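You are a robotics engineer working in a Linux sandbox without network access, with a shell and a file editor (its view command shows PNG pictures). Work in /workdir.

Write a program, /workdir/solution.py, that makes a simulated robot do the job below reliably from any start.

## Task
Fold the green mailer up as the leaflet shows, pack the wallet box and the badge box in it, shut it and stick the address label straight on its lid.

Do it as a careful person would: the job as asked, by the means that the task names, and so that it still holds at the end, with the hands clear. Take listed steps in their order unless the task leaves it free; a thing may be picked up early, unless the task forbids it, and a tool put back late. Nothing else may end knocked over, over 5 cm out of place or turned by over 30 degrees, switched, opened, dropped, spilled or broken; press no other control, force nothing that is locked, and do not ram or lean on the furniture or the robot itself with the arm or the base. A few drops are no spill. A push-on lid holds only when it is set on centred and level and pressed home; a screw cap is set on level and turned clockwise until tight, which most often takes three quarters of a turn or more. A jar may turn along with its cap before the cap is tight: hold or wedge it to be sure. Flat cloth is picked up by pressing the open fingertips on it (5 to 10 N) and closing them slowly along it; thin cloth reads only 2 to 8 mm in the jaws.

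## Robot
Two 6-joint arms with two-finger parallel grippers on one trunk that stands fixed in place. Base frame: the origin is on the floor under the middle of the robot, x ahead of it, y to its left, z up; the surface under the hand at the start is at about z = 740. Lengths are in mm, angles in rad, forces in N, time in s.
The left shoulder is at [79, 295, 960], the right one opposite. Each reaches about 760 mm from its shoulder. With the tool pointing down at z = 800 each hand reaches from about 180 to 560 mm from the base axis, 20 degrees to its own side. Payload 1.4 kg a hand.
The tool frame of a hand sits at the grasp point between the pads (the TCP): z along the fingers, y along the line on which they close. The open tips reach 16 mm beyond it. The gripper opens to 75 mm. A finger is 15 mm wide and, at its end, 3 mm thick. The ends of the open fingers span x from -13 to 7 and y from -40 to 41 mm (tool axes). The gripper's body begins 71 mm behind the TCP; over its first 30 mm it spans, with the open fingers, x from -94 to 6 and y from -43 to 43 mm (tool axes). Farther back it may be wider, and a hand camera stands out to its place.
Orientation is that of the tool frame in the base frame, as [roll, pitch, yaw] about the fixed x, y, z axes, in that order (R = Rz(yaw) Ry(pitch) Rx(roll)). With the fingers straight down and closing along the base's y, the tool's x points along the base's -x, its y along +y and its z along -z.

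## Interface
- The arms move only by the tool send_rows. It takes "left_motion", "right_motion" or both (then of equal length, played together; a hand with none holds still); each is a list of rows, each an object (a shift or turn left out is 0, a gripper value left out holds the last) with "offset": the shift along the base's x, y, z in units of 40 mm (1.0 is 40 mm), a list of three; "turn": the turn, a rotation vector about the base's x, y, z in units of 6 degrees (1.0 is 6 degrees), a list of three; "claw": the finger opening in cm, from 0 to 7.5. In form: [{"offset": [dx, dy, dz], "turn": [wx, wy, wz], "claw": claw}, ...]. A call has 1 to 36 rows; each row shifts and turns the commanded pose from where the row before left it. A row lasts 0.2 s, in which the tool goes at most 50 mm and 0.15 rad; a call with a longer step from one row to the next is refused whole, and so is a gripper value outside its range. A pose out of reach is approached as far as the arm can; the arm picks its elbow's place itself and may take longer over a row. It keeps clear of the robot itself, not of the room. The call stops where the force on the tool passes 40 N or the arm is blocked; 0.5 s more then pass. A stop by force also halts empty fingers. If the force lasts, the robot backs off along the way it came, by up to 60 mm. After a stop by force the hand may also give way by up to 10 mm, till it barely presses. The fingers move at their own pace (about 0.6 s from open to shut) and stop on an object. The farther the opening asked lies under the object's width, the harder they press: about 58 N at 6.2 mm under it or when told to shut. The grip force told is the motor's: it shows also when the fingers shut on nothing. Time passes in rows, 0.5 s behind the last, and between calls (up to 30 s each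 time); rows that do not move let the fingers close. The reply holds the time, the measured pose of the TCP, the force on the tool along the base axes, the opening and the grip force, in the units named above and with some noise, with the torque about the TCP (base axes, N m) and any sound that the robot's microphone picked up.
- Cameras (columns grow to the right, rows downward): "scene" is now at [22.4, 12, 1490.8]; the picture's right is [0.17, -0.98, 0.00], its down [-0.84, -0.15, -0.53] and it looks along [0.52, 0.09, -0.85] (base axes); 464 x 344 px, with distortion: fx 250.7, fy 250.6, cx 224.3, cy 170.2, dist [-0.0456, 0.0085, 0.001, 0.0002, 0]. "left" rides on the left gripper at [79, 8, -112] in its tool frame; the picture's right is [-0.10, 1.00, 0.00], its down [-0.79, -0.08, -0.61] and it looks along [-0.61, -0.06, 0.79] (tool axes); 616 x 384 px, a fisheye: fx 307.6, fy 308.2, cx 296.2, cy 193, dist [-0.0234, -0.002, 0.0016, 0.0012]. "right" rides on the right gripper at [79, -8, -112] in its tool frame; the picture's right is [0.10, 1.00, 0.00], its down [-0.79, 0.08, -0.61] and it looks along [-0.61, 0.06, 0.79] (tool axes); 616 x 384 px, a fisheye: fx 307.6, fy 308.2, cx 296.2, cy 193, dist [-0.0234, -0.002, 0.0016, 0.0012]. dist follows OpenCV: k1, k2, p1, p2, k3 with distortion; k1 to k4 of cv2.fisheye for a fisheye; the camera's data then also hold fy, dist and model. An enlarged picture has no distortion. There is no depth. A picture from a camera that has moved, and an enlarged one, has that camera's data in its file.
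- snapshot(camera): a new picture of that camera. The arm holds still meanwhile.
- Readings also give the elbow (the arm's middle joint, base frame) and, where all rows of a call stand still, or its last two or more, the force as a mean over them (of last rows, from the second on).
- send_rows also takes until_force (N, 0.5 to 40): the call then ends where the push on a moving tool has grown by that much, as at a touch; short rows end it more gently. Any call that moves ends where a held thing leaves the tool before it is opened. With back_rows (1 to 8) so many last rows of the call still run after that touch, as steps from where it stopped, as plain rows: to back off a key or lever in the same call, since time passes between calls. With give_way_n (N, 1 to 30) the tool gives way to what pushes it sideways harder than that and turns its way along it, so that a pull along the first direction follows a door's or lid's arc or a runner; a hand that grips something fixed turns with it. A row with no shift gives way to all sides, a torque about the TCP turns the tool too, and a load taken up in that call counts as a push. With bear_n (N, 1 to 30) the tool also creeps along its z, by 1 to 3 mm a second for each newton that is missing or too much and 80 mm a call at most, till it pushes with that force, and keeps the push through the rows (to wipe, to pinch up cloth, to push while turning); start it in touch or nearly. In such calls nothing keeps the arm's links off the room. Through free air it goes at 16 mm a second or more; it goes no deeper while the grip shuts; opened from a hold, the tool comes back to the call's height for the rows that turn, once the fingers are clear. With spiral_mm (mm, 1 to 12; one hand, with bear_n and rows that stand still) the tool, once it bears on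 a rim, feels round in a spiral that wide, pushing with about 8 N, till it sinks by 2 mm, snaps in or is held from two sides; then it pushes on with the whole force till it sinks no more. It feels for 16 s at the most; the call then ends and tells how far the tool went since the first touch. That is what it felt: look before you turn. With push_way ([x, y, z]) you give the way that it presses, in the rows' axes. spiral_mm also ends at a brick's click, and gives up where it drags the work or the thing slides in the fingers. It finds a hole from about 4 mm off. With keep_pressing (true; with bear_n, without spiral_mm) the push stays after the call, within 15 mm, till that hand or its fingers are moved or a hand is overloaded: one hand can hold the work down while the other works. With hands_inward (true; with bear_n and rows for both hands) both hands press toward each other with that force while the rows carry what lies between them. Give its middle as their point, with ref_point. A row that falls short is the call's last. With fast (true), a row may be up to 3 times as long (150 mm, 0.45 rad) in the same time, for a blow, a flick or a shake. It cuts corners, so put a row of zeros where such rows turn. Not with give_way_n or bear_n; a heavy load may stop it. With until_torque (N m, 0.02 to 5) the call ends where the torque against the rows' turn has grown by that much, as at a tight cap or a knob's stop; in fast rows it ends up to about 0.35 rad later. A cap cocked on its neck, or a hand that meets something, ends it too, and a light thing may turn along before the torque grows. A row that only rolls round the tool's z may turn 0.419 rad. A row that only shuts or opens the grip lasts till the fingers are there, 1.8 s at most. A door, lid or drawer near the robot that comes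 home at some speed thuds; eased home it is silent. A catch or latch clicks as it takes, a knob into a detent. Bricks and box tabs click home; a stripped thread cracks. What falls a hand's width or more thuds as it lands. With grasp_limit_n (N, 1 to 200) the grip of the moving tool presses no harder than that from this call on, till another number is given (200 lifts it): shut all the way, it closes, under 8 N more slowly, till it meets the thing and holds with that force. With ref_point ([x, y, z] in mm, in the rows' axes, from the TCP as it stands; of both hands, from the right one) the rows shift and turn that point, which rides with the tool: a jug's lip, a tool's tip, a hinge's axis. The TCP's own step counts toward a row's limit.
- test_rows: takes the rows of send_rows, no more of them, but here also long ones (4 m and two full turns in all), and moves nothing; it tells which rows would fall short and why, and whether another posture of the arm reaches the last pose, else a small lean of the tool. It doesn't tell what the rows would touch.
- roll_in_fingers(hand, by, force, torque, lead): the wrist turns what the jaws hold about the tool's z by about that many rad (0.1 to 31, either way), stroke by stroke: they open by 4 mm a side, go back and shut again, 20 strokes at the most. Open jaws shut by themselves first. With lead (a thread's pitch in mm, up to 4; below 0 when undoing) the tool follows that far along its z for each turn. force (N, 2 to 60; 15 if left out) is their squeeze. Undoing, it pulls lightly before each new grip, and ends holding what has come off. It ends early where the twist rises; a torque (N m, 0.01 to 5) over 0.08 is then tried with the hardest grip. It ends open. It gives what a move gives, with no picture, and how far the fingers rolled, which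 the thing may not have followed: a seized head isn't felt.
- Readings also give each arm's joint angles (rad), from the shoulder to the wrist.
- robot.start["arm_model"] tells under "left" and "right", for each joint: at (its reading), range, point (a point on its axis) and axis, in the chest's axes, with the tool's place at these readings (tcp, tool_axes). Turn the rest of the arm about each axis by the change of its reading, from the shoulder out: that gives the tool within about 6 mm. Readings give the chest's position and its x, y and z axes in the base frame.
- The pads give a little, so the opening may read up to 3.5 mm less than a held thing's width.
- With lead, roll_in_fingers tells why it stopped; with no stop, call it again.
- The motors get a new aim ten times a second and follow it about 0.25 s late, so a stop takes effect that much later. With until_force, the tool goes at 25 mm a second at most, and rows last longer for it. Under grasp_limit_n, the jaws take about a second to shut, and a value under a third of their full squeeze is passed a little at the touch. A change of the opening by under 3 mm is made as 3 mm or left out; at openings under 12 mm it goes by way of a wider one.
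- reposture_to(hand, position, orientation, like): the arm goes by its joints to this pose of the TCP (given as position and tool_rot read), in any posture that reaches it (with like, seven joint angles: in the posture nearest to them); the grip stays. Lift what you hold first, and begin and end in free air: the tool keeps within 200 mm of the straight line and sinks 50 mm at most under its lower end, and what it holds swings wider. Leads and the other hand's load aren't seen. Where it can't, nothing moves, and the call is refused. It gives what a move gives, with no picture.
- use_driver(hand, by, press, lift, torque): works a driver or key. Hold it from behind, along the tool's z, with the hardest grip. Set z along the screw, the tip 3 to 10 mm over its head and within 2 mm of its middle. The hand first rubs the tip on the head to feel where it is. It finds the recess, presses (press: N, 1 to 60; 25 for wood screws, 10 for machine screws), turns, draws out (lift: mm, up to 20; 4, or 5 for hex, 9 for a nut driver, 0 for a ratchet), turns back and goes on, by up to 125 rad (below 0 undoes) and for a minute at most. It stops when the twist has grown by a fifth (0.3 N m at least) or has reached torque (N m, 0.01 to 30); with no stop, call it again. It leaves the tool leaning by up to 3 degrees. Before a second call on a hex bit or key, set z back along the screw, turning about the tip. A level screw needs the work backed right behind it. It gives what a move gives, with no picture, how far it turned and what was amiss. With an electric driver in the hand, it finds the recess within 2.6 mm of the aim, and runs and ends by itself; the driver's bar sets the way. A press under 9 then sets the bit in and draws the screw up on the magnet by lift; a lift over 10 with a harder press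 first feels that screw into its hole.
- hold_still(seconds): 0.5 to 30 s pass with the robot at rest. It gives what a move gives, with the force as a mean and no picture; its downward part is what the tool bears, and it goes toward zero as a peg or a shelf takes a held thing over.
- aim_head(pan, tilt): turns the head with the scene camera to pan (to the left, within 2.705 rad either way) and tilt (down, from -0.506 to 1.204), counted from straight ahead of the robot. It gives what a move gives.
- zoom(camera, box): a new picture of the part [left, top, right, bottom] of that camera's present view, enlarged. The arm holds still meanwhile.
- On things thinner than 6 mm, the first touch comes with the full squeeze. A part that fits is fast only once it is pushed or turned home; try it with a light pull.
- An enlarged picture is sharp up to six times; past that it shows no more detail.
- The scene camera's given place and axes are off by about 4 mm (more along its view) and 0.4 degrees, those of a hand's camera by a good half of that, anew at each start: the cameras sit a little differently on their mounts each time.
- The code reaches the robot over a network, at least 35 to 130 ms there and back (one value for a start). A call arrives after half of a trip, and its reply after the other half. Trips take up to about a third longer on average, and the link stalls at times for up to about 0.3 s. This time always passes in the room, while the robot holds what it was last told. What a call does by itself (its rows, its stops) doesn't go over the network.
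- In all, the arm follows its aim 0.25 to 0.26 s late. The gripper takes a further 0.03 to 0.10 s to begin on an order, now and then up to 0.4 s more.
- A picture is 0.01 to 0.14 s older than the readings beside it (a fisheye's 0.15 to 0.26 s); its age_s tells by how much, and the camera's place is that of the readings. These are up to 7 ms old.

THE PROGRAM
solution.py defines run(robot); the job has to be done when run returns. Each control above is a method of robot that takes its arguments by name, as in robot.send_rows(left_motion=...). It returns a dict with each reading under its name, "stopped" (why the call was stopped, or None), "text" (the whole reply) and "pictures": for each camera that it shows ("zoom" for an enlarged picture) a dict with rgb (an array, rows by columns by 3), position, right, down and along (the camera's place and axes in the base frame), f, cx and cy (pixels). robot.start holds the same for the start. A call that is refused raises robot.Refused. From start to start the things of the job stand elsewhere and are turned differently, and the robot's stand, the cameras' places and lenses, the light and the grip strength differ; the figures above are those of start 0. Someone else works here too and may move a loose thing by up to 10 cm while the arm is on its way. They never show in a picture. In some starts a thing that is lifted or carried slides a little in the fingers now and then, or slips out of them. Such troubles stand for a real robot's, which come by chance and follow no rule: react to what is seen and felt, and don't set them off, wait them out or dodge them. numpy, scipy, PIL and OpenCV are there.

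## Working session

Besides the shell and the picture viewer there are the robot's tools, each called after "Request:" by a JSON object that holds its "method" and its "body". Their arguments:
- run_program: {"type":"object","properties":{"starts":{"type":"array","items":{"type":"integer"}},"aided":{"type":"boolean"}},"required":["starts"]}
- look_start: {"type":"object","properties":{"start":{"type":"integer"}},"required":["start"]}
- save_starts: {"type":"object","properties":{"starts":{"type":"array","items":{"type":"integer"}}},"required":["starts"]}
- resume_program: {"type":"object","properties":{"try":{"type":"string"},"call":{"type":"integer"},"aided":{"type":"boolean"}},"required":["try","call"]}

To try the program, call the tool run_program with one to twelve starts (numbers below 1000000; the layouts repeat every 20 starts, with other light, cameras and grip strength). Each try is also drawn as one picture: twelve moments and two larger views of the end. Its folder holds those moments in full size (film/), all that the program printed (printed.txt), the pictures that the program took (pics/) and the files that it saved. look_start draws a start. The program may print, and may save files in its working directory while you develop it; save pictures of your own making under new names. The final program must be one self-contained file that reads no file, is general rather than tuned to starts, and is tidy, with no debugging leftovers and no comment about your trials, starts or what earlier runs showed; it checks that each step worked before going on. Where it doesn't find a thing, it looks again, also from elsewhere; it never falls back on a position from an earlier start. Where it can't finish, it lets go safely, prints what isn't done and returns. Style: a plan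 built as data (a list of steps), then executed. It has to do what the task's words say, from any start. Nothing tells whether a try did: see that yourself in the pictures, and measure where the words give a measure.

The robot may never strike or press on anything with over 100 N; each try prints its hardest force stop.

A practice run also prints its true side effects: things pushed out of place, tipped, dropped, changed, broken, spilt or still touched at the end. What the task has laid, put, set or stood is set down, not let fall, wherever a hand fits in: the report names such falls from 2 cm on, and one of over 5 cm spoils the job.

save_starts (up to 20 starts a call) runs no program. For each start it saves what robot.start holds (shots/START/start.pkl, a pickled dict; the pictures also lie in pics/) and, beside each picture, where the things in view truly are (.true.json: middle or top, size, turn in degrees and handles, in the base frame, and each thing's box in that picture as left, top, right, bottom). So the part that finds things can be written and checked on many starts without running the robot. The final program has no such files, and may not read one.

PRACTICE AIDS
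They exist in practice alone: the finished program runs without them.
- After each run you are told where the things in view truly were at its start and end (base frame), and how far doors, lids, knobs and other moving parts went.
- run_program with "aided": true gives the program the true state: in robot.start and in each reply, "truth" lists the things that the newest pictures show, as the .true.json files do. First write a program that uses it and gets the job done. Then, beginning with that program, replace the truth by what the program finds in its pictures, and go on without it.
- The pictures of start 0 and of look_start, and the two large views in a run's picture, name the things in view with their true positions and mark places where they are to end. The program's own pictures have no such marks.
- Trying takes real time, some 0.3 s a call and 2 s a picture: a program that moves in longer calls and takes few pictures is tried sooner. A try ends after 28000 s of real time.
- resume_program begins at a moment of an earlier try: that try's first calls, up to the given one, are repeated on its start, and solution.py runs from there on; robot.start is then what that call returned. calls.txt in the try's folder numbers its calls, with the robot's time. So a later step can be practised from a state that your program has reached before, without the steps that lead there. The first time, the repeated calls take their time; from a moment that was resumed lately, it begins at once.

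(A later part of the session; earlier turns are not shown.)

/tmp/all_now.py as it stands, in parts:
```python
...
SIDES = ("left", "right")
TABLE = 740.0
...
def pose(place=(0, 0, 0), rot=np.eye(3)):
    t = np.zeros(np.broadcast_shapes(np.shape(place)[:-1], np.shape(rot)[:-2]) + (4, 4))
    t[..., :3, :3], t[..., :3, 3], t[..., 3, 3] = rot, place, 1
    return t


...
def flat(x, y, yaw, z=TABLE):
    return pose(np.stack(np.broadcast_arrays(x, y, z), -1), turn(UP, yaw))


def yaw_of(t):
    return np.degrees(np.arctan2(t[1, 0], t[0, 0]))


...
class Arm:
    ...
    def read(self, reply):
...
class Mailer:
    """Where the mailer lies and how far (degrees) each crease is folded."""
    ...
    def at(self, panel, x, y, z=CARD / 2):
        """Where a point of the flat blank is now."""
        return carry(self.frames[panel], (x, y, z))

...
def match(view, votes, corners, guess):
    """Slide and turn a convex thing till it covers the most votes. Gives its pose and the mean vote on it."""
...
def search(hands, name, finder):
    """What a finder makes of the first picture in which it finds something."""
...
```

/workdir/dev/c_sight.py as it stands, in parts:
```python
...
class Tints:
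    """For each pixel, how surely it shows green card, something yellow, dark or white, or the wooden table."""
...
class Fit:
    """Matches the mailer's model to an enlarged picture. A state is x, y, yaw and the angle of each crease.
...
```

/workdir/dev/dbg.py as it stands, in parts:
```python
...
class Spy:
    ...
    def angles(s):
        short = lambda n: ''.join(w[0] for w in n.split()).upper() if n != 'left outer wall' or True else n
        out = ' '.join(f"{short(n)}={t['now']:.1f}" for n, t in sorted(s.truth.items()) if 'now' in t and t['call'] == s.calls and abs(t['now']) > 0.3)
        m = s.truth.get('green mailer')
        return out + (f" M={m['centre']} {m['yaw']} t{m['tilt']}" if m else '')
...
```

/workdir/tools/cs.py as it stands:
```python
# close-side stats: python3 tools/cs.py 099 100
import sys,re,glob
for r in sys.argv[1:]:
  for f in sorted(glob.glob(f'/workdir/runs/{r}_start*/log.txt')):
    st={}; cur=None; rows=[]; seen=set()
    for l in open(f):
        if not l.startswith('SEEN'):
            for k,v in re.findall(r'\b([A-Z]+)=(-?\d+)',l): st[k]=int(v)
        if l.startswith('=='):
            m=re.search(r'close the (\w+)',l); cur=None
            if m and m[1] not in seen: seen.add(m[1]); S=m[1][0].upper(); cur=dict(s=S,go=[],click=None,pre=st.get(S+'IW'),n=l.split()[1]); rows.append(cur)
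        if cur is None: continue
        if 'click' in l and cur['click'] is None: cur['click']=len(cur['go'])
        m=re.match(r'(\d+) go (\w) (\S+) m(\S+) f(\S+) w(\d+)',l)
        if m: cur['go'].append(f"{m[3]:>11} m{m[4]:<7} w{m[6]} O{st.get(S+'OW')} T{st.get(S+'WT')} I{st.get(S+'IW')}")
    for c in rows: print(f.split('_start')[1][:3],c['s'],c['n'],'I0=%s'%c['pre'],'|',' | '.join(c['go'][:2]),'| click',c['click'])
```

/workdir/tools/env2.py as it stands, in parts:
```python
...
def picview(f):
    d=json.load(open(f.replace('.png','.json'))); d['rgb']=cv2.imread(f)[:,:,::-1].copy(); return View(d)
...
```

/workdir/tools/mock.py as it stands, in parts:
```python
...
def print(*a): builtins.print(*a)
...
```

```bash
cd /workdir; cat > /tmp/t3.py <<'E'
exec(open('/workdir/tools/env2.py').read())
import multiprocessing as mp
J={900:[374],901:[434,446],902:[433],903:[419],904:[407],905:[338],906:[324],907:[386],908:[338],909:[433],910:[345],911:[334]}
OPEN={'front wall':80,'back wall':77,'left inner wall':14}|{f'{s} {e} ear':78 for s in SIDES for e in ('front','back')}
def job(a):
    s,n=a; v=picview(f'/workdir/runs/123_start{s}/pics/{n}_zoom.png')
    g=Tints(v).green>0.5; ys,xs=np.nonzero(g[v.rgb.shape[0]//2:]); 
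    best=None
    c=v.pose[:3,3]; d=v.pose[:3,:3]@np.r_[(np.array([xs.mean(),ys.mean()+v.rgb.shape[0]//2])-v.centre)/v.focal,1]; p=c+d*(750-c[2])/d[2]
    m=Mailer(flat(p[0]+10,p[1],-90),OPEN)
    mis,k=Fit(v,m,('left inner wall','front wall','back wall'),set()).best([(x,0,y) for x in (-25,25) for y in (-.3,0,.3)])
    return s,n,round(float(mis),3),k.place[:2,3].round(),round(yaw_of(k.place)),{''.join(w[0] for w in q.split()):round(k.angles[q]) for q in ('front wall','back wall','left outer wall','left wall top','left inner wall','left front ear','left back ear')},round(k.at('left inner wall',-206,0)[2]-TABLE,1)
with mp.Pool(2) as P:
    for r in P.imap(job,[(s,n) for s in J for n in J[s]]): print(*r)
E
cd /tmp; time OMP_NUM_THREADS=1 python3 /tmp/t3.py; cd /workdir; python3 tools/cs.py 110 111 112 113 120 121 122 | grep ' L ' | awk '{print $1,$4,$8,$9,$10,$11,"|",$15,$16,$17,$18,$19,$20,$NF}' | sort -t= -k2 -n | cut -c1-90
```

```text
900 374 0.007 [462.  54.] -81 {'fw': 82, 'bw': 73, 'low': 2, 'lwt': -4, 'liw': 15, 'lfe': 76, 'lbe': 74} 15.7
901 434 0.004 [355. -34.] -95 {'fw': 83, 'bw': 72, 'low': -2, 'lwt': 1, 'liw': 16, 'lfe': 78, 'lbe': 77} 14.2
901 446 0.004 [355. -48.] -98 {'fw': 83, 'bw': 73, 'low': -2, 'lwt': -1, 'liw': 18, 'lfe': 78, 'lbe': 76} 13.6
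902 433 0.004 [413.   4.] -92 {'fw': 83, 'bw': 80, 'low': -3, 'lwt': 1, 'liw': 16, 'lfe': 80, 'lbe': 80} 10.8
903 419 0.01 [420.  13.] -91 {'fw': 83, 'bw': 79, 'low': 0, 'lwt': 1, 'liw': 10, 'lfe': 77, 'lbe': 78} 11.7
904 407 0.007 [423.  10.] -91 {'fw': 82, 'bw': 75, 'low': -2, 'lwt': 0, 'liw': 12, 'lfe': 78, 'lbe': 78} 10.4
905 338 0.008 [438.  21.] -88 {'fw': 82, 'bw': 80, 'low': -1, 'lwt': 1, 'liw': 15, 'lfe': 79, 'lbe': 78} 15.0
906 324 0.004 [415.  17.] -91 {'fw': 83, 'bw': 77, 'low': -1, 'lwt': -1, 'liw': 11, 'lfe': 75, 'lbe': 75} 10.6
907 386 0.005 [390.   1.] -91 {'fw': 83, 'bw': 75, 'low': -4, 'lwt': 2, 'liw': 16, 'lfe': 80, 'lbe': 79} 11.5
908 338 0.004 [410.  -1.] -91 {'fw': 82, 'bw': 75, 'low': -2, 'lwt': 1, 'liw': 16, 'lfe': 75, 'lbe': 77} 12.6
909 433 0.008 [462.  23.] -85 {'fw': 82, 'bw': 75, 'low': -3, 'lwt': 0, 'liw': 21, 'lfe': 79, 'lbe': 83} 16.0
910 345 0.003 [406.  11.] -90 {'fw': 78, 'bw': 77, 'low': 0, 'lwt': 0, 'liw': 15, 'lfe': 75, 'lbe': 75} 16.4
911 334 0.004 [379. -26.] -96 {'fw': 80, 'bw': 78, 'low': 0, 'lwt': 0, 'liw': 12, 'lfe': 78, 'lbe': 77} 13.2
606 I0=6 w55 O90 T66 I20 | w40 O90 T99 I25 | click 3
807 I0=6 w55 O92 T57 I19 | w41 O88 T98 I31 | click None
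837 I0=6 w56 O0 T-1 I6 | w41 O0 T-1 I6 | click None
704 I0=7 w56 O94 T57 I20 | w41 O89 T98 I28 | click 3
821 I0=7 w55 O94 T58 I20 | w40 O89 T98 I27 | click None
826 I0=7 w56 O90 T65 I23 | w40 O90 T71 I20 | click None
831 I0=7 w56 O89 T61 I26 | w40 O88 T98 I31 | click 2
703 I0=8 w56 O94 T58 I24 | w41 O89 T75 I52 | click None
828 I0=8 w56 O96 T52 I20 | w40 O89 T72 I20 | click 5
504 I0=9 w56 O93 T57 I22 | w41 O89 T73 I18 | click None
603 I0=9 w56 O92 T58 I23 | w40 O90 T70 I22 | click 3
715 I0=9 w56 O92 T58 I24 | w42 O90 T69 I22 | click None
812 I0=9 w56 O91 T61 I24 | w40 O89 T98 I27 | click None
821 I0=9 w56 O94 T57 I22 | w41 O90 T70 I21 | click None
823 I0=9 w56 O90 T65 I24 | w40 O88 T98 I31 | click 2
830 I0=9 w56 O95 T56 I23 | w41 O89 T98 I29 | click None
835 I0=9 w55 O94 T55 I26 | w40 O90 T69 I22 | click 4
701 I0=10 w56 O95 T60 I22 | w40 O89 T95 I36 | click 3
702 I0=10 w56 O91 T57 I25 | w41 O89 T97 I29 | click 3
811 I0=10 w55 O95 T57 I23 | w40 O90 T70 I21 | click 4
817 I0=10 w55 O87 T66 I26 | w43 O90 T70 I21 | click None
830 I0=10 w56 O96 T55 I22 | w40 O90 T98 I26 | click 10
835 I0=10 w56 O91 T56 I27 | w41 O90 T69 I22 | click None
800 I0=11 w56 O95 T54 I26 | w40 O89 T98 I27 | click 2
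802 I0=11 w56 O90 T60 I26 | w41 O89 T88 I38 | click 2
806 I0=11 w56 O92 T54 I29 | w40 O89 T93 I34 | click 3
813 I0=11 w56 O91 T56 I27 | w41 O90 T97 I29 | click 2
403 I0=12 w56 O92 T56 I29 | w40 O89 T92 I36 | click 4
610 I0=12 w56 O89 T59 I31 | w40 O89 T98 I33 | click 2
709 I0=12 w56 O88 T62 I28 | w41 O89 T97 I31 | click 2
719 I0=12 w55 O94 T53 I26 | w40 O89 T98 I27 | click 3
808 I0=12 w56 O86 T59 I31 | w40 O89 T97 I33 | click 2
819 I0=12 w55 O94 T48 I28 | w41 O89 T87 I40 | click 3
822 I0=12 w56 O88 T58 I34 | w41 O88 T97 I30 | click 2
838 I0=12 w55 O94 T57 I26 | w40 O89 T98 I31 | click 3
400 I0=13 w56 O92 T53 I31 | w42 O88 T87 I40 | click 2
608 I0=13 w56 O93 T50 I27 | w40 O89 T93 I35 | click 3
710 I0=13 w56 O92 T56 I29 | w41 O89 T98 I29 | click 2
805 I0=13 w56 O86 T62 I32 | w40 O88 T97 I32 | click 2
404 I0=14 w56 O89 T57 I31 | w42 O88 T95 I38 | click 2
408 I0=14 w56 O90 T55 I33 | w43 O88 T97 I33 | click 3
501 I0=14 w57 O90 T54 I34 | w41 O90 T83 I44 | click 3
511 I0=14 w57 O93 T53 I29 | w42 O89 T89 I38 | click 3
605 I0=14 w56 O89 T61 I29 | w43 O88 T97 I34 | click 2
607 I0=14 w56 O94 T50 I29 | w40 O89 T98 I30 | click 3
611 I0=14 w56 O94 T52 I31 | w43 O89 T98 I29 | click 3
700 I0=14 w55 O91 T53 I33 | w40 O89 T88 I39 | click 3
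815 I0=14 w56 O91 T56 I29 | w42 O89 T95 I35 | click 3
818 I0=14 w56 O92 T48 I31 | w40 O89 T93 I35 | click 3
824 I0=14 w56 O92 T51 I30 | w42 O89 T95 I37 | click 3
828 I0=14 w56 O93 T51 I33 | w41 O88 T98 I30 | click 4
836 I0=14 w56 O92 T52 I32 | w44 O88 T97 I34 | click None
407 I0=15 w56 O89 T56 I33 | w41 O88 T97 I31 | click 3
500 I0=15 w55 O90 T56 I31 | w40 O90 T98 I26 | click 3
506 I0=15 w56 O90 T56 I32 | w40 O89 T98 I34 | click 2
514 I0=15 w56 O94 T50 I31 | w40 O89 T93 I36 | click 3
602 I0=15 w55 O91 T45 I32 | w40 O88 T96 I32 | click 3
705 I0=15 w56 O92 T52 I32 | w42 O90 T87 I40 | click 2
712 I0=15 w56 O88 T60 I35 | w41 O89 T93 I35 | click 3
810 I0=15 w56 O88 T57 I35 | w40 O89 T94 I36 | click 5
401 I0=16 w56 O87 T51 I41 | w40 O90 T97 I31 | click 2
409 I0=16 w56 O93 T46 I33 | w40 O89 T89 I37 | click 3
711 I0=16 w56 O88 T59 I36 | w43 O90 T96 I30 | click 2
816 I0=16 w56 O91 T52 I35 | w40 O88 T98 I31 | click 2
833 I0=16 w56 O91 T46 I36 | w41 O88 T98 I31 | click 4
412 I0=17 w56 O90 T52 I33 | w40 O89 T98 I30 | click 3
417 I0=17 w56 O89 T55 I35 | w43 O90 T94 I33 | click 2
419 I0=17 w55 O93 T48 I33 | w43 O89 T98 I29 | click 2
516 I0=17 w56 O94 T44 I36 | w40 O89 T93 I37 | click 3
615 I0=18 w56 O92 T47 I34 | w43 O88 T96 I33 | click 3
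826 I0=18 w56 O88 T53 I43 | w40 O90 T99 I29 | click 2
405 I0=19 w56 O86 T54 I41 | w41 O90 T99 I30 | click 2
513 I0=19 w56 O91 T42 I40 | w40 O87 T90 I39 | click 4
604 I0=19 w56 O91 T50 I37 | w40 O90 T98 I30 | click 3
502 I0=20 w56 O91 T44 I41 | w40 O89 T92 I38 | click 3
505 I0=20 w56 O92 T44 I41 | w41 O88 T94 I34 | click 2
510 I0=20 w56 O89 T41 I47 | w40 O85 T82 I47 | click 2
518 I0=21 w56 O91 T40 I44 | w46 O88 T98 I38 | click 2
415 I0=23 w56 O87 T30 I68 | w46 O88 T97 I53 | click 2
612 I0=23 w56 O86 T17 I82 | w40 O84 T18 I113 | click None
real	0m24.580s
user	0m44.397s
sys	0m0.603s
```

```bash
cd /workdir; cat > /tmp/t4.py <<'E'
exec(open('/workdir/tools/env2.py').read())
import multiprocessing as mp
OPEN={'front wall':80,'back wall':77,'left outer wall':50,'left wall top':40,'left inner wall':70}|{f'{s} {e} ear':78 for s in SIDES for e in ('front','back')}
def job(a):
    s,n,p=a; v=picview(f'/workdir/runs/123_start{s}/pics/{n}_zoom.png')
    m=Mailer(flat(*p),OPEN)
    mis,k=Fit(v,m,('left inner wall','left outer wall','left wall top','front wall','back wall','right front ear','right back ear'),set()).best([(x,y,0) for x in (-25,25) for y in (-30,0,30)])
    return s,n,round(float(mis),3),k.place[:2,3].round(),round(yaw_of(k.place)),{''.join(w[0] for w in q.split()):round(k.angles[q]) for q in ('front wall','back wall','left outer wall','left wall top','left inner wall','left front ear','left back ear','right front ear','right back ear')}
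with mp.Pool(2) as P:
    for r in P.imap(job,[(901,475,(355,-70,-98)),(901,481,(355,-70,-98)),(901,514,(355,-70,-98))]): print(*r)
E
cd /tmp; OMP_NUM_THREADS=1 python3 /tmp/t4.py; cd /workdir; python3 - <<'E'
import re,glob,numpy as np
for r in ('112','113','120','121','122'):
  for f in sorted(glob.glob(f'/workdir/runs/{r}_start*/log.txt')):
    last=None; cur=False; done=False
    for l in open(f):
        if l.startswith('SEEN'):
            m=re.search(r'\[ *(-?\d+)\. +(-?\d+)\. *\] (-?\d+)',l); p=np.array([float(x) for x in m.groups()])
            if cur and not done: print(f.split('_start')[1][:3],last,(p-last),b,end=' | '); done=True
            last=p
        if l.startswith('=='): cur='close the left' in l; b=''; moved=False
        if 'DRAG' in l and cur: cur=False; pend=True
        m=re.match(r'\d+ bear_ r (\S+) (m\S+) (f\S+) (w\d+)',l)
        if m and cur and not b: b=' '.join(m.groups())
    if done: print()
E
python3 - <<'E'
import cv2
im=cv2.imread('/workdir/runs/123_start901/film/09_1454s.png'); print(im.shape); h,w=im.shape[:2]
cv2.imwrite('/tmp/f901.png',cv2.resize(im,None,fx=900/w,fy=900/w,interpolation=cv2.INTER_CUBIC))
E
```

```text
901 475 0.006 [363. -67.] -100 {'fw': 73, 'bw': 73, 'low': 52, 'lwt': 46, 'liw': 36, 'lfe': 81, 'lbe': 86, 'rfe': 79, 'rbe': 79}
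901 481 0.006 [363. -68.] -100 {'fw': 82, 'bw': 73, 'low': 52, 'lwt': 25, 'liw': 56, 'lfe': 78, 'lbe': 84, 'rfe': 76, 'rbe': 80}
901 514 0.007 [385. -93.] -104 {'fw': 80, 'bw': 77, 'low': 54, 'lwt': 31, 'liw': 60, 'lfe': 75, 'lbe': 78, 'rfe': 79, 'rbe': 80}
602 [414.   7. -91.] [ 2. -2.  0.] 74,-1,49 m-7,5,4 f-4,2,-15 w21 | 
603 [411.  20. -90.] [ 1. -1.  1.] 75,-4,44 m-8,8,9 f-4,3,-13 w22 | 
605 [418.   7. -93.] [1. 0. 1.] 86,-3,43 m-12,7,8 f-4,2,-15 w21 | 
606 [409.  22. -90.] [ 5. -4.  0.] 83,-3,44 m-9,7,8 f-2,2,-14 w23 | 
608 [394.   4. -92.] [ 4. -3.  0.] 76,-1,45 m-8,5,8 f-4,2,-15 w22 | 
611 [410.   3. -92.] [0. 0. 1.] 75,-1,47 m-7,5,6 f-2,1,-13 w20 | 
612 [411.  13. -90.] [6. 2. 2.] 75,-1,46 m-8,5,7 f-6,2,-15 w20 | 
615 [408.  21. -91.] [ 1. -4.  1.] 79,-3,48 m-4,7,4 f-2,2,-13 w21 | 
702 [426.  10. -90.] [ 0. -1.  1.] 70,0,51 m-3,4,2 f-2,2,-14 w21 | 
703 [451.  85. -86.] [ 20. -23.  -3.] 77,0,44 m-10,4,9 f-3,2,-13 w20 | 
704 [413.  16. -87.] [ 6. -2.  0.] 75,0,44 m-8,4,9 f-3,2,-13 w20 | 
705 [415.  11. -92.] [-1. -4.  1.] 74,-1,47 m-7,5,6 f-3,2,-14 w20 | 
711 [406.   3. -92.] [3. 1. 0.] 73,-2,48 m-6,6,5 f-3,2,-14 w21 | 
712 [411.  20. -90.] [ 3. -2.  0.] 73,1,51 m-5,3,2 f-3,1,-14 w23 | 
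715 [378. -31. -97.] [ 9. -3. -4.] 74,-2,47 m-7,6,6 f-5,2,-14 w22 | 
800 [439.  56. -79.] [1. 0. 0.] 72,0,50 m-5,4,3 f-2,0,-13 w20 | 
802 [410.   4. -92.] [ 3. -1.  1.] 71,-1,51 m-4,5,2 f-3,2,-15 w23 | 
805 [416.  12. -91.] [ 3. -1.  1.] 73,-1,46 m-6,5,7 f-2,1,-13 w20 | 
806 [416.  21. -91.] [-1. -1.  1.] 83,0,42 m-9,4,9 f-3,2,-13 w22 | 
808 [398.   4. -92.] [3. 0. 0.] 75,-3,44 m-8,7,9 f-3,2,-13 w21 | 
813 [404.  12. -92.] [-1. -1.  0.] 96,6,25 m-22,-2,27 f-1,-1,-7 w22 | 
815 [410.   4. -92.] [ 1. -1.  0.] 75,-3,49 m-7,7,4 f-5,3,-15 w22 | 
816 [435.  20. -88.] [2. 0. 1.] 75,-1,47 m-8,5,6 f-4,4,-14 w21 | 
817 [411.  13. -90.] [ 19.  -4. -11.] 75,-3,47 m-7,7,6 f-4,3,-13 w21 | 
818 [413.   9. -90.] [ 1. -2.  0.] 75,-4,47 m-8,8,6 f-4,2,-14 w22 | 
821 [424.  71. -85.] [ 22. -24.   5.] 84,0,45 m-10,4,7 f-3,1,-13 w21 | 
822 [405.   1. -94.] [ 1. -1.  1.] 73,-4,50 m1,8,2 f-1,1,-14 w23 | 
823 [412.  12. -90.] [ 0. -1.  0.] 77,-2,44 m-10,6,9 f-4,2,-14 w23 | 
824 [416.  11. -91.] [0. 0. 1.] 76,-2,45 m-8,6,8 f-4,2,-14 w21 | 
826 [411.  13. -91.] [ 3. -2.  1.] 74,-4,46 m-7,8,7 f-4,3,-14 w21 | 
828 [399.   2. -92.] [ 4. -1. -2.] 74,-2,46 m-6,6,7 f-3,2,-14 w23 | 
831 [420.   9. -93.] [ 1. -1.  0.] 83,-3,46 m-9,7,6 f-3,1,-14 w21 | 
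833 [413.  11. -92.] [ 0. -1.  1.] 79,-2,50 m-5,6,1 f-2,1,-15 w20 | 
835 [406.   2. -92.] [  4. -10.   2.] 75,-4,48 m-7,8,5 f-4,3,-14 w21 | 
837 [412.  24. -90.] [-10.   8.   2.] 101,-15,6 m-27,19,46 f1,1,-3 w21 | 
838 [412.  10. -91.] [ 2. -1.  0.] 72,-2,49 m-5,6,3 f-3,2,-14 w21 | 
810 [407.   5. -92.] [ 7. -3.  2.] 74,-3,47 m-6,7,6 f-3,2,-14 w21 | 
811 [392. -19. -95.] [6. 1. 3.] 73,-1,47 m-5,5,6 f-2,1,-13 w22 | 
812 [416.  26. -89.] [ 21. -34.   9.] 77,-3,46 m-10,7,7 f-3,2,-13 w22 | 
821 [425.  73. -83.] [11. -1.  3.] 79,-1,44 m-11,5,8 f-4,1,-14 w20 | 
826 [411.  12. -91.] [ 32.  -9. -11.] 75,-4,46 m-8,8,7 f-5,3,-14 w21 | 
828 [405.  12. -90.] [ 1. -1.  0.] 73,-4,45 m-6,8,8 f-3,1,-13 w20 | 
835 [413.  12. -90.] [ 6. -2.  2.] 75,-2,47 m-7,6,5 f-5,3,-14 w21 | 
836 [408.   4. -91.] [ -1. -10.  12.] 72,-3,48 m-5,7,5 f-4,3,-14 w21 | 
(400, 640, 3)
```

View /tmp/f901.png

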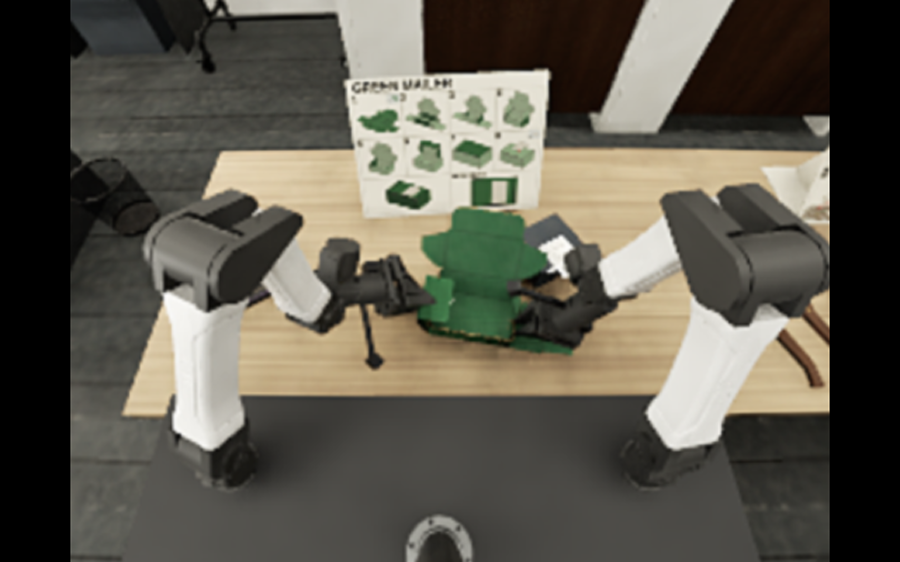

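```bash
cd /workdir; for r in 120_start817 113_start715 112_start612; do echo "#### $r"; awk '/^== .*close the left/{n++; p=1} /^== /&&!/close the left/{if(p)exit} p&&n<=2' runs/$r/log.txt | grep -vE 'need|wait' | sed -E 's/ (LFE|RFE|RBE|LBE|LW|RW|L|F)=-?[0-9]+(\([-0-9]+\))?//g' | cut -c1-130; done
```

```text
#### 120_start817
== 333 close the left side t0 cpu193
335 bear r 30,-28,-1 m-5,8,7 f-1,0,-20 w0 FW=82 M=[402,18,741]-90
338 go l -71,-13,51 m3,3,5 f0,0,0 w55 BW=74 FW=77 LIW=26 LLW=-5 LOW=87 LWT=66
341 settl r 70,1,79 m0,1,4 f0,0,1 w58 LIW=25 M=[402,17,741]-90 RLW=-1
342 settl r 69,2,83 m1,0,0 f1,0,1 w58 
343 bear_ r 75,-3,47 m-7,7,6 f-4,3,-13 w21 FW=92 LWT=67
344 go l -77,-13,38 m5,3,-5 f9,3,-27 w43 LIW=21 LOW=90 LWT=70
348 go l -61,3,73 m-11,-13,-40 f6,3,-29 w38 LIW=13 LLW=-5 LOW=84 LWT=82 M=[414,15,741]-97
352 go l -62,2,73 m-11,-12,-40 f6,4,-30 w39 LIW=19 LOW=79 LWT=81 M=[415,15,741]-97
356 go l -61,0,73 m-12,-10,-40 f6,4,-30 w38 FW=92 LIW=22 LOW=78 LWT=80 M=[421,15,741]-101
357 go l -112,-11,84 m2,1,1 f0,0,0 w58 BW=86 LIW=13 LOW=43 LWT=49 M=[421,15,741]-100
359 clear r 102,5,82 m0,-3,-3 f1,0,1 w21 BW=80 FW=82 RIW=0
SEEN LOW=44 LWT=105(49) LIW=87(13) [430.   9.] -101 [421.0, 15.0, 741.0] -100.0 fit 4,8
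== 361 close the left side t0 cpu214
  DRAG to [410.  10.] -90
362 trave l -55,-25,62 m-5,0,-32 f-2,2,-13 w0 BW=77 FW=79 LIW=53 LLW=-5 LOW=77 LWT=56 M=[421,14,741]-100
363 bear l -45,-26,49 m-15,1,-44 f-4,4,-26 w1 BW=84 LIW=75 LOW=92 LWT=38
   ! 365 ['stopped in row 3 (left hand): the force on the tool passed its limit at 40 N (the readings are from after the stop); th
365 bear r 117,-31,14 m0,0,0 f0,0,0 w0 LIW=68 LOW=79 LWT=49 M=[429,30,741]-104 RIW=0
PRINT Trying to close the left side: a move was stopped in row 3 (left hand): the force on the tool passed its limit at 40 N (the 
366 clear l -42,-37,46 m7,-1,3 f0,0,2 w22 BW=79 LIW=51 LOW=52 M=[429,29,741]-104
368 clear r 128,-39,59 m0,-1,-2 f0,0,0 w22 RLW=-1
SEEN FW=78?? LOW=52 LWT=102(50) LIW=96(51) [439.  24.] -105 [429.0, 29.0, 741.0] -104.0 fit 6
#### 113_start715
== 299 close the left side t0 cpu162
301 bear r 46,-7,1 m-6,7,6 f-2,1,-19 w0 FW=84 M=[380,-30,741]-96
304 go l -71,-9,54 m4,-1,2 f0,0,1 w56 BW=75 FW=76 LIW=24 LOW=92 LWT=58
308 settl r 72,3,81 m-1,-1,2 f1,0,1 w56 LLW=4 LOW=91 M=[380,-31,741]-96
309 bear_ r 74,-2,47 m-7,6,6 f-5,2,-14 w22 LIW=23 LOW=90 LWT=59
310 go l -76,-9,39 m3,-1,-6 f8,4,-23 w42 LIW=22 LWT=69
314 go l -60,1,70 m-13,-11,-37 f5,5,-27 w39 LIW=13 LOW=83 LWT=82 M=[388,-33,741]-101
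318 go l -58,1,70 m-15,-11,-37 f5,5,-26 w38 LIW=19 LOW=80 LWT=81 M=[389,-33,741]-101
322 go l -57,-1,69 m-16,-9,-36 f5,5,-26 w39 LIW=21 LOW=78 LWT=80
323 go l -108,-11,86 m-2,1,-1 f-1,0,0 w58 LIW=13 LOW=43 LWT=51 ROW=0
325 clear r 103,1,78 m0,0,1 f1,0,1 w22 BW=80 FW=83
SEEN LOW=49? LWT=106(50) LIW=92(13) [387. -34.] -101 [389.0, -33.0, 741.0] -101.0 fit 6,8
== 327 close the left side t0 cpu180
  DRAG to [410.  10.] -90
328 trave l -49,-28,62 m-11,3,-32 f-1,4,-14 w0 BW=77 FW=80 LIW=49 LLW=4 LOW=71 LWT=61 M=[382,-46,741]-97
329 bear l -33,-29,46 m-27,4,-41 f-1,6,-26 w0 BW=87 LIW=68 LOW=91 LWT=43 M=[383,-46,741]-97
331 bear r 117,-28,2 m-2,3,3 f-1,0,-7 w0 LIW=73 LWT=42 M=[383,-45,741]-97
332 pull l -83,9,44 m-19,-31,-39 f-3,4,-19 w0 LIW=90 LWT=32 M=[426,-8,741]-102
332 pull r 75,13,2 m-5,-1,3 f-3,2,-7 w0 
333 follo l -84,10,43 m-18,-32,-38 f-3,3,-18 w0 LIW=92
333 follo r 75,13,2 m-5,-1,3 f-3,2,-7 w0 
   ! 334 ['stopped in row 1 (left hand): the force on the tool passed its limit at 40 N (the readings are from after the stop); th
334 follo l -106,-22,5 m0,0,0 f0,0,0 w0 LIW=84 LOW=88 LWT=73 M=[414,18,741]-97
334 follo r 69,15,3 m0,0,0 f0,0,0 w0 
PRINT Trying to close the left side: a move was stopped in row 1 (left hand): the force on the tool passed its limit at 40 N (the 
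335 clear l -97,-36,45 m3,4,2 f0,0,2 w22 LIW=60 LOW=81 LWT=59 M=[409,38,741]-99
336 trave l -462,-223,218 m6,10,2 f1,1,0 w0 BW=80 M=[409,38,742]-99
337 clear r 83,14,45 m0,-1,0 f0,0,1 w22 BW=79 M=[409,36,742]-99
SEEN FW=80? LWT=83(50) LIW=14(51) [407.  34.] -100 [409.0, 36.0, 742.0] -99.0 fit 4
#### 112_start612
== 350 close the left side t0 cpu176
352 bear r 30,-11,-1 m-5,11,7 f-2,0,-19 w0 FW=85
355 go l -68,-16,52 m0,6,4 f-1,0,1 w56 BW=72 FW=76 LIW=82 LOW=86 LWT=17
359 settl r 75,3,81 m-3,0,2 f-2,0,-1 w57 LOW=85
360 settl r 69,3,86 m3,0,-3 f0,0,0 w57 
361 bear_ r 75,-1,46 m-8,5,7 f-6,2,-15 w20 LIW=83 LLW=-1 LWT=16 M=[414,13,741]-90
   ! 362 ['stopped in row 12 (left hand): the held thing left the tool; the commanded pose is now the measured one']
363 move l -75,-14,29 m2,4,4 f4,3,-20 w40 FW=88 LIW=113 LOW=84 LWT=18 M=[416,11,741]-90
363 move r 74,1,46 m-6,3,7 f-4,2,-14 w19 
363 go l -75,-14,29 m2,4,4 f4,3,-20 w40 
367 go l -78,-19,26 m5,9,7 f6,5,-21 w40 FW=89 LIW=87 LWT=47 M=[416,14,741]-89 ROW=0
   ! 371 ['stopped in row 5 (left hand): the held thing left the tool; the commanded pose is now the measured one']
372 move l -74,-19,21 m1,9,12 f2,1,-17 w48 FW=91 LIW=99 LWT=35 M=[418,15,741]-88
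372 move r 73,7,45 m-5,-3,8 f-1,1,-12 w20 
372 go l -74,-19,21 m1,9,12 f2,1,-17 w48 
   ! 374 ['stopped in row 7 (left hand): the held thing left the tool; the commanded pose is now the measured one']
   ! 377 ['stopped in row 13 (left hand): the held thing left the tool; the commanded pose is now the measured one']
378 move l -72,-19,19 m-1,9,14 f0,1,-16 w50 LIW=100 LWT=34 M=[420,13,741]-88
378 move r 76,10,43 m-8,-6,10 f-4,1,-12 w20 
378 move l -72,-19,19 m-1,9,14 f0,1,-16 w50 
378 move r 76,10,43 m-8,-6,10 f-4,1,-12 w20 
378 go l -72,-19,19 m-1,9,14 f0,1,-16 w50 
379 go l -109,-13,82 m-1,3,3 f-2,-1,1 w57 LIW=98 LLW=-2 M=[420,14,742]-88
381 clear r 110,6,66 m-4,2,10 f1,-1,3 w21 BW=79 FW=84 M=[420,15,741]-88 RIW=0
382 trave r 476,-147,210 m-8,3,10 f-1,-1,14 w0 LIW=76 LLW=-2 LOW=49 LWT=31
SEEN LOW=48 LWT=51(31) LIW=60(77)? [417.  15.] -88 [420.0, 15.0, 741.0] -88.0 fit 5,6
== 385 close the left side t0 cpu194
387 bear r 27,-26,0 m-2,6,7 f-1,1,-20 w0 BW=79 FW=84 ROW=0
389 go l -72,-8,45 m4,8,11 f-2,-1,2 w56 BW=75 FW=81 LIW=84 LLW=-2 LOW=75 LWT=30
392 settl r 80,0,79 m-1,2,4 f0,0,0 w62 LIW=83
393 settl r 79,2,82 m-1,0,0 f0,0,0 w62 LLW=-2
394 bear_ r 73,1,46 m-5,3,6 f-3,2,-13 w20 LIW=84 LOW=70 LWT=32 M=[421,15,742]-88
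395 go l -76,-6,32 m3,6,1 f6,5,-22 w45 LIW=116 LOW=75 LWT=2 M=[423,11,741]-89
   ! 397 ['stopped in row 25 (left hand): the held thing left the tool; the commanded pose is now the measured one']
400 move l -68,-13,33 m-5,13,0 f3,5,-21 w40 FW=91 LIW=96 LOW=76 LWT=26 M=[429,-1,741]-90
400 move r 79,4,41 m-11,0,12 f-3,1,-13 w20 
400 go l -68,-13,33 m-5,13,0 f3,5,-21 w40 
   ! 402 ['stopped in row 15 (left hand): the held thing left the tool; the commanded pose is now the measured one']
   ! 403 ['stopped in row 3 (left hand): the held thing left the tool; the commanded pose is now the measured one']
   ! 404 ['stopped in row 9 (left hand): the held thing left the tool; the commanded pose is now the measured one']
407 move l -64,-12,31 m-9,12,2 f1,4,-19 w40 BW=91 FW=87 LIW=88 LOW=82 LWT=43 M=[431,-2,741]-90
407 move r 74,8,43 m-7,-4,10 f-1,1,-10 w20 
407 move l -64,-12,31 m-9,12,2 f1,4,-19 w40 
407 move r 74,8,43 m-7,-4,10 f-1,1,-10 w20 
407 move l -64,-12,31 m-9,12,2 f1,4,-19 w40 
407 move r 74,8,43 m-7,-4,10 f-1,1,-10 w20 
407 go l -64,-12,31 m-9,12,2 f1,4,-19 w40 
411 go l -72,-8,35 m-1,8,-2 f5,5,-22 w39 BW=92 LIW=93 LOW=70 LWT=26 M=[433,1,741]-90
412 go l -111,-2,82 m1,2,3 f-1,0,1 w58 LIW=88 LLW=-4 LOW=69 LWT=29 M=[432,1,744]-90 ROW=1 t1
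414 clear r 108,4,66 m-2,4,8 f1,-1,2 w21 BW=79 FW=84 M=[433,-1,741]-91 RIW=0 ROW=0 t0
SEEN LWT=51(30) LIW=59(76) [430.  -1.] -91 [433.0, -1.0, 741.0] -91.0 fit 4,4
```

```bash
cd /workdir; cat dev/d_hands.py | sed -n 1,217p; cat dev/e_move.py | sed -n 85,152p
```

```text
# ---------------------------------------------------------------- the hands at work

ROTATIONS = all_rotations()
OTHER = {"left": "right", "right": "left"}
# The least ease with which a hand is sent anywhere.
ENOUGH = 0.05


class Stage(NamedTuple):
    """A moment of a push: where the fingertips are, the way they push, and the mailer's shape then."""
    tip: np.ndarray
    way: np.ndarray
    mailer: Mailer
    touched: tuple = ()
    fit: object = None


class Hands:
    """Finds poses and ways for the hands that keep clear of what is on the table."""

    def __init__(self, rig, mailer=None):
        self.rig, self.arms, self.mailer, self.things = rig, rig.arms, mailer, {}
        self.floor, self.room, self.latched = CARD, AMPLE, set()
        self.near = self.left = self.label = self.pinch = self.stuck = None

    def need(self, room, what):
        self.room = min(self.room, room)
        if room < ENOUGH:
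            raise Trouble(f"there is no room to {what}")

    def solids(self, mailer=None):
        mailer, things = mailer or self.mailer, list(self.things.values())
        if mailer is None:
            return things
        packed = block("base", mailer.place @ pose((0, 12, 0)), (85, 52, self.floor))
        return mailer.solids() + [packed] * (self.floor > CARD) + things

    def filled(self, side):
        arm = self.arms[side]
        return filling(arm, arm.aim, arm.width)

    def home(self, side):
        return hand((265, 455 * self.arms[side].sign, 960))

    def travel(self, side, goal, claw=0.0):
        """Through free air to a pose, by way of poses above the start and the goal if need be."""
        arm = self.arms[side]
        stops = [arm.aim, goal, self.home(side)]
        for end in (arm.aim, goal):
            stops += [raised(end, h) for h in (40, 90, 160)] + [end @ pose((0, 0, -d)) for d in (40, 90)]
            stops += [pose(d) @ end for d in ((0, 80 * arm.sign, 30), (-60, 0, 50), (0, 130 * arm.sign, 120))]
        stops += [hand((x, y * arm.sign, z), (lean, -lean * arm.sign, -1), (-1, arm.sign, 0))
                  for x, y, z, lean in ((300, 220, 920, 0.2), (330, 120, 1000, 0.6), (430, 280, 920, 0.5))]
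        q, room = arm.solve(np.array(stops))
        q = q[(room > 0.08) | (np.arange(len(q)) < 2)]
        solids, other = self.solids(), self.filled(OTHER[side])

        def toll(first, second, count):
            tools = arm.forward(np.linspace(q[first], q[second], count, axis=1))[0]
            scores = np.minimum(*[ease(arm, tools, width, solids, other=other) for width in (claw, arm.width)])
            if side == "right" and self.pinch:
                label = carry(tools, inv(self.pinch.grip)[:3, 3])
                scores = np.min([scores] + [(solid.distance(label) - 45) / 15 for solid in (TOP, *ROBOT, *solids)], 0)
            scores = scores.clip(-2)
            lengths = np.linalg.norm(np.diff(carry(tools, TIP), axis=1), axis=-1).sum(1)
            lengths += 60 * np.abs(q[first] - q[second]).max(1)
            narrows = (scores[:, [0, -1]].min(1) - scores.min(1)) * (scores.min(1) < 1.3)
            return 40 + lengths * (1 + 30 * np.exp(-4 * scores).mean(1)) + 1500 * narrows

        costs, checked = np.zeros((len(q), len(q))), set()
        costs[np.triu_indices(len(q), 1)] = toll(*np.triu_indices(len(q), 1), 7)
        while True:
            before, route = dijkstra(costs, directed=False, indices=1, return_predecessors=True)[1], [0]
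            while route[-1] != 1:
                route.append(before[route[-1]])
            fresh = {tuple(sorted(leg)) for leg in zip(route, route[1:])} - checked
            if not fresh:
                break
            checked |= fresh
            first, second = np.array(list(fresh)).T
            costs[first, second] = toll(first, second, 50)
        marks = []
        for a, b in zip(q[route], q[route[1:]]):
            count = int(np.abs(b - a).max() / 0.085) + 2
            marks += [Mark(tool) for tool in arm.forward(np.linspace(a, b, count)[1:])[0]]
            marks.append(marks[-1])
        marks[len(marks) // 3] = marks[len(marks) // 3]._replace(claw=claw)
        arm.load = np.zeros(6)
        self.rig.move({side: marks}, step=45)
        arm.learn_friction()

    def draw_back(self, *sides):
        for side in sides or SIDES:
            if np.linalg.norm(gap(self.arms[side].aim, self.home(side))[:3]) > 30:
                self.travel(side, self.home(side))

    def clear(self, upset=False):
        """Let go of the mailer and take both hands out of the way. After an upset, any hand may still hold it."""
        for side in sorted(SIDES, key=lambda side: np.linalg.norm(self.arms[side].wanted)) * 3:
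            arm = self.arms[side]
            try:
                if arm.tip()[2] < TABLE + 190 and (upset or np.linalg.norm(arm.wanted) > 0.5):
                    keeps = not upset or arm.width > 60 or (side == "right" and self.pinch)
                    loose = Mark(arm.tool(), None if keeps else min(arm.width + 22, 75), rows=3)
                    self.rig.move({side: [loose, arm.tool() @ pose((0, 0, -45))]}, step=12)
                self.draw_back(side)
            except Trouble:
                upset = True
        for side in SIDES:
            if self.arms[side].adrift:
                self.rig.anchor(side)

    def rate(self, side, paths, widths, shapes=None, touched=(), other=None):
        """The least ease along each of several paths (paths by moments)."""
        q, room = self.arms[side].solve(paths)
        scores = np.minimum(np.minimum(room.min(1) / 0.2, (1.2 - np.abs(np.diff(q, axis=1)).max((1, 2))) / 0.3), AMPLE)
        for i, width in enumerate(np.broadcast_to(widths, paths.shape[1])):
            left = scores > -0.3
            scores[left] = np.minimum(scores[left], ease(
                self.arms[side], paths[left, i], width, self.solids(shapes and shapes[i]), touched, True, other))
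        return scores

    def lay_out(self, side, stages, other=None):
        """Poses in which the shut fingertips go through the stages, and the least ease among them."""
        tools, scores = [], []
        for stage in stages:
            reach = np.abs(stage.way @ ROTATIONS[:, :, :2]) @ (5.5, 2.5)
            tools.append(holding(ROTATIONS, TIP, stage.tip - reach[:, None] * stage.way))
            fits = np.minimum(stage.fit(ROTATIONS), AMPLE) if stage.fit else np.full(len(ROTATIONS), AMPLE)
            fits[fits > -0.5] = np.minimum(fits[fits > -0.5], ease(
                self.arms[side], tools[-1][fits > -0.5], 0, self.solids(stage.mailer), stage.touched, True, other))
            scores.append(fits)
        chain, least = thread(np.array(scores), ROTATIONS)
        return np.array(tools)[np.arange(len(chain)), chain], least

    def find_hold(self, side, spots, shapes, other, width=0):
        """The best pose in which to press on one of some spots of the blank, and its ease.

        With a width, the two fingertips press side by side, so that the blank can't turn about them."""
        rots = ROTATIONS[ROTATIONS[:, 2, 2] < -0.45]
        if width:
            rots = np.concatenate([self.mailer.place[:3, :3] @ turn(UP, yaw) @ turn((0, 1, 0), np.arange(-50, 51, 10))
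                                   @ pointing() for yaw in (0, -20, 20, 180, 160, 200)])
        arm, options = self.arms[side], []
        for x, y in spots:
            tools = hand_on(rots, self.mailer.at("base", x, y, self.floor))
            scores = ease(arm, raised(tools, 25), width, self.solids(), tips=True, other=other)
            for solids, others in [([], other)] + [(self.solids(shape), None) for shape in shapes]:
                left = scores > -0.3
                scores[left] = np.minimum(scores[left], ease(arm, tools[left], width, solids, ("base",), True, others))
            merits = np.minimum(scores, 1.3) - 0.4 * rots[:, 2, 2] - 0.04 * len(options)
            options.append((merits.max(), Mark(tools[merits.argmax()], width), scores[merits.argmax()]))
            if merits.max() > 1.55:
                break
        return max(options, key=lambda option: option[0])[1:]

    def press(self, side, hold, force=24.0):
        """Set the fingertips down and bear on them."""
        self.travel(side, raised(hold.tool, 25), hold.claw)
        self.bear(side, hold.tool, force)

    def bear(self, side, tool, force):
        force = min(force, strongest(self.arms[side], tool))
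        self.rig.move({side: [raised(tool, 6), Mark(tool, force=-2 * UP, rows=4),
                              Mark(tool, force=-force * UP, rows=5)]}, step=8)

    def let_go(self, side, height=25):
        arm = self.arms[side]
        self.rig.move({side: [Mark(arm.tool(), rows=2), raised(arm.tool(), height)]}, step=12)


class Idle:
    """A rig that only pretends to move, and sees nothing."""

    def __init__(self, rig):
        self.arms, self.scene, self.heard = copy.deepcopy(rig.arms), rig.scene, ""

    def move(self, paths, *_, **__):
        for side, path in paths.items():
            arm = self.arms[side]
            for mark in (mark if isinstance(mark, Mark) else Mark(mark) for mark in path):
                arm.aim, arm.wanted = mark.tool, np.asarray(mark.force, float)
                arm.width = arm.width if mark.claw is None else mark.claw

    def wait(self, *_):
        pass

    def look(self, *_):
        raise Trouble("nothing is seen in a rehearsal")

    follow, settle, zoom = move, wait, look


class Rehearsal(Hands):
    """Goes through a step with the mailer at some place, moving nothing, to learn how much room it has."""

    def __init__(self, hands, place):
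        vars(self).update(vars(hands), things=dict(hands.things), latched=set(hands.latched), room=AMPLE)
        self.rig, self.mailer = Idle(hands.rig), hands.mailer.moved(place)
        self.arms = self.rig.arms

    def travel(self, side, goal, claw=0.0):
        self.rig.move({side: [Mark(goal, claw)]})

    def room_for(self, act, *args):
        try:
            act(self, *args)
        except Trouble:
            pass
        return self.room


def hand_on(rots, place):
    """Poses in which the shut fingertips rest on a level surface at a place."""
    return holding(rots, TIP, place + (np.abs(rots[..., 2, :2]) @ (5.5, 2.5))[..., None] * UP)

def first_leg(hands, start, goal, corners):
    """Where to slide the mailer first: to the goal, or to a corner by which it gets there without meeting anything."""
    corners = np.vstack([goal, corners[np.linalg.norm((corners - start) * (1, 1, 3), axis=1) > 35]])
    routes = np.concatenate([np.linspace(start, corners, 7, axis=1), np.linspace(corners, goal, 7, axis=1)[:, 1:]], 1)
    legs = np.linalg.norm(np.diff(routes, axis=1) * (1, 1, 3), axis=-1)
    costs = (legs * (1 + 0.05 * (14 - clearance(hands, routes[:, 1:])).clip(0) ** 2)).sum(1)
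    return corners[(costs + 40 * (np.arange(len(costs)) > 0)).argmin()]


def make_room(hands, best, act, *args):
    """Unless a step has room where the mailer lies, slide that toward a place near the step's best one where it has."""
    place, scale = hands.mailer.place, (45, 60, 20)
    here = np.r_[place[:2, 3], best[2] + wrap(yaw_of(place) - best[2])]
    room = Rehearsal(hands, place).room_for(act, *args) - (clearance(hands, here) < -5)
    if room > 0.5:
        return False
    spots = best + np.array(list(product(range(-120, 61, 15), range(-80, 201, 20), range(-30, 41, 5))), float)
    costs = np.linalg.norm((spots - best) / scale, axis=1) + 0.3 * (16 - clearance(hands, spots)).clip(0)
    goal = None
    for count in range(220):
        spot = spots[costs.argmin()]
        found = Rehearsal(hands, flat(*spot)).room_for(act, *args)
        if found > max(room + 0.1, ENOUGH):
            corner = first_leg(hands, here, spot, spots[::11])
            stops = (flat(*stop) for stop in (corner, (here + corner) / 2))
            stop = next((stop for stop in stops if Rehearsal(hands, place).room_for(drag, stop) > ENOUGH), None)
            if stop is not None:
                goal, room = stop, found
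        if room > np.interp(count, (0, 25, 150), (0.75, 0.3, ENOUGH)):
            break
        costs += 2.5 * np.exp(-1.5 * np.linalg.norm((spots - spot) / scale, axis=1) ** 2)
    if goal is not None:
        drag(hands, goal)
    return goal is not None


def parking(hands, name, places):
    """How badly a box would lie at some places: it belongs well left of the work, in easy reach and by itself."""
    x, y = places[..., 0], places[..., 1]
    faults = [min(390, hands.left - 65) - y, y - hands.left + 50, y - 470,
              max(hands.near + 55, 310) - x, y - 110 - x, x - 500]
    faults += [85 - hands.things[other].distance(places) for other in GOODS if other != name and other in hands.things]
    return np.clip(faults, 0, None).sum(0)


def park(hands, name):
    """Slide a box off the blank and out of the way."""
    box = hands.things[name]
    start = box.frame[:3, 3]
    goals = np.array([(x, y, TABLE) for x in range(240, 541, 15) for y in range(300, 521, 15)], float)
    tracks = np.linspace(start, goals, 12, axis=1)[:, 2:]
    others = [solid.distance(tracks) for other, solid in hands.things.items() if other != name]
    blank = np.min([solid.distance(tracks) for solid in hands.mailer.solids()], 0)
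    lying = min(solid.distance(start) for solid in hands.mailer.solids())
    bumps = (50 - np.min(others, 0)).clip(0).max(1) + (min(lying, 50) - blank).clip(0).max(1)
    goal = goals[(parking(hands, name, goals) + bumps + 0.15 * np.linalg.norm(goals - start, axis=1)).argmin()]
    options = np.stack([hand_on(UPRIGHT, top + box.high * UP) for top in np.linspace(start, goal, 3)], 1)
    scores = hands.rate("left", np.concatenate([raised(options[:, :1], 25), options], 1), 0, touched=(name,))
    best = (np.minimum(scores, 1) - 0.5 * options[:, 0, 2, 2]).argmax()
    hands.need(scores[best], f"slide the {name} aside")
    come_over(hands, name, raised(options[best, 0], 25), 0)
    filled = filling(hands.arms["left"], options[best])
    hold, room = hands.find_hold("right", [(x, 0) for x in (40, 110, 170)], [], filled, 66)
    if lying < 40 and room > ENOUGH:
        hands.press("right", hold)
    pull(hands, {"left": options[best]}, 6)
    hands.things[name] = block(name, pose(goal - start) @ box.frame, GOODS[name])
```

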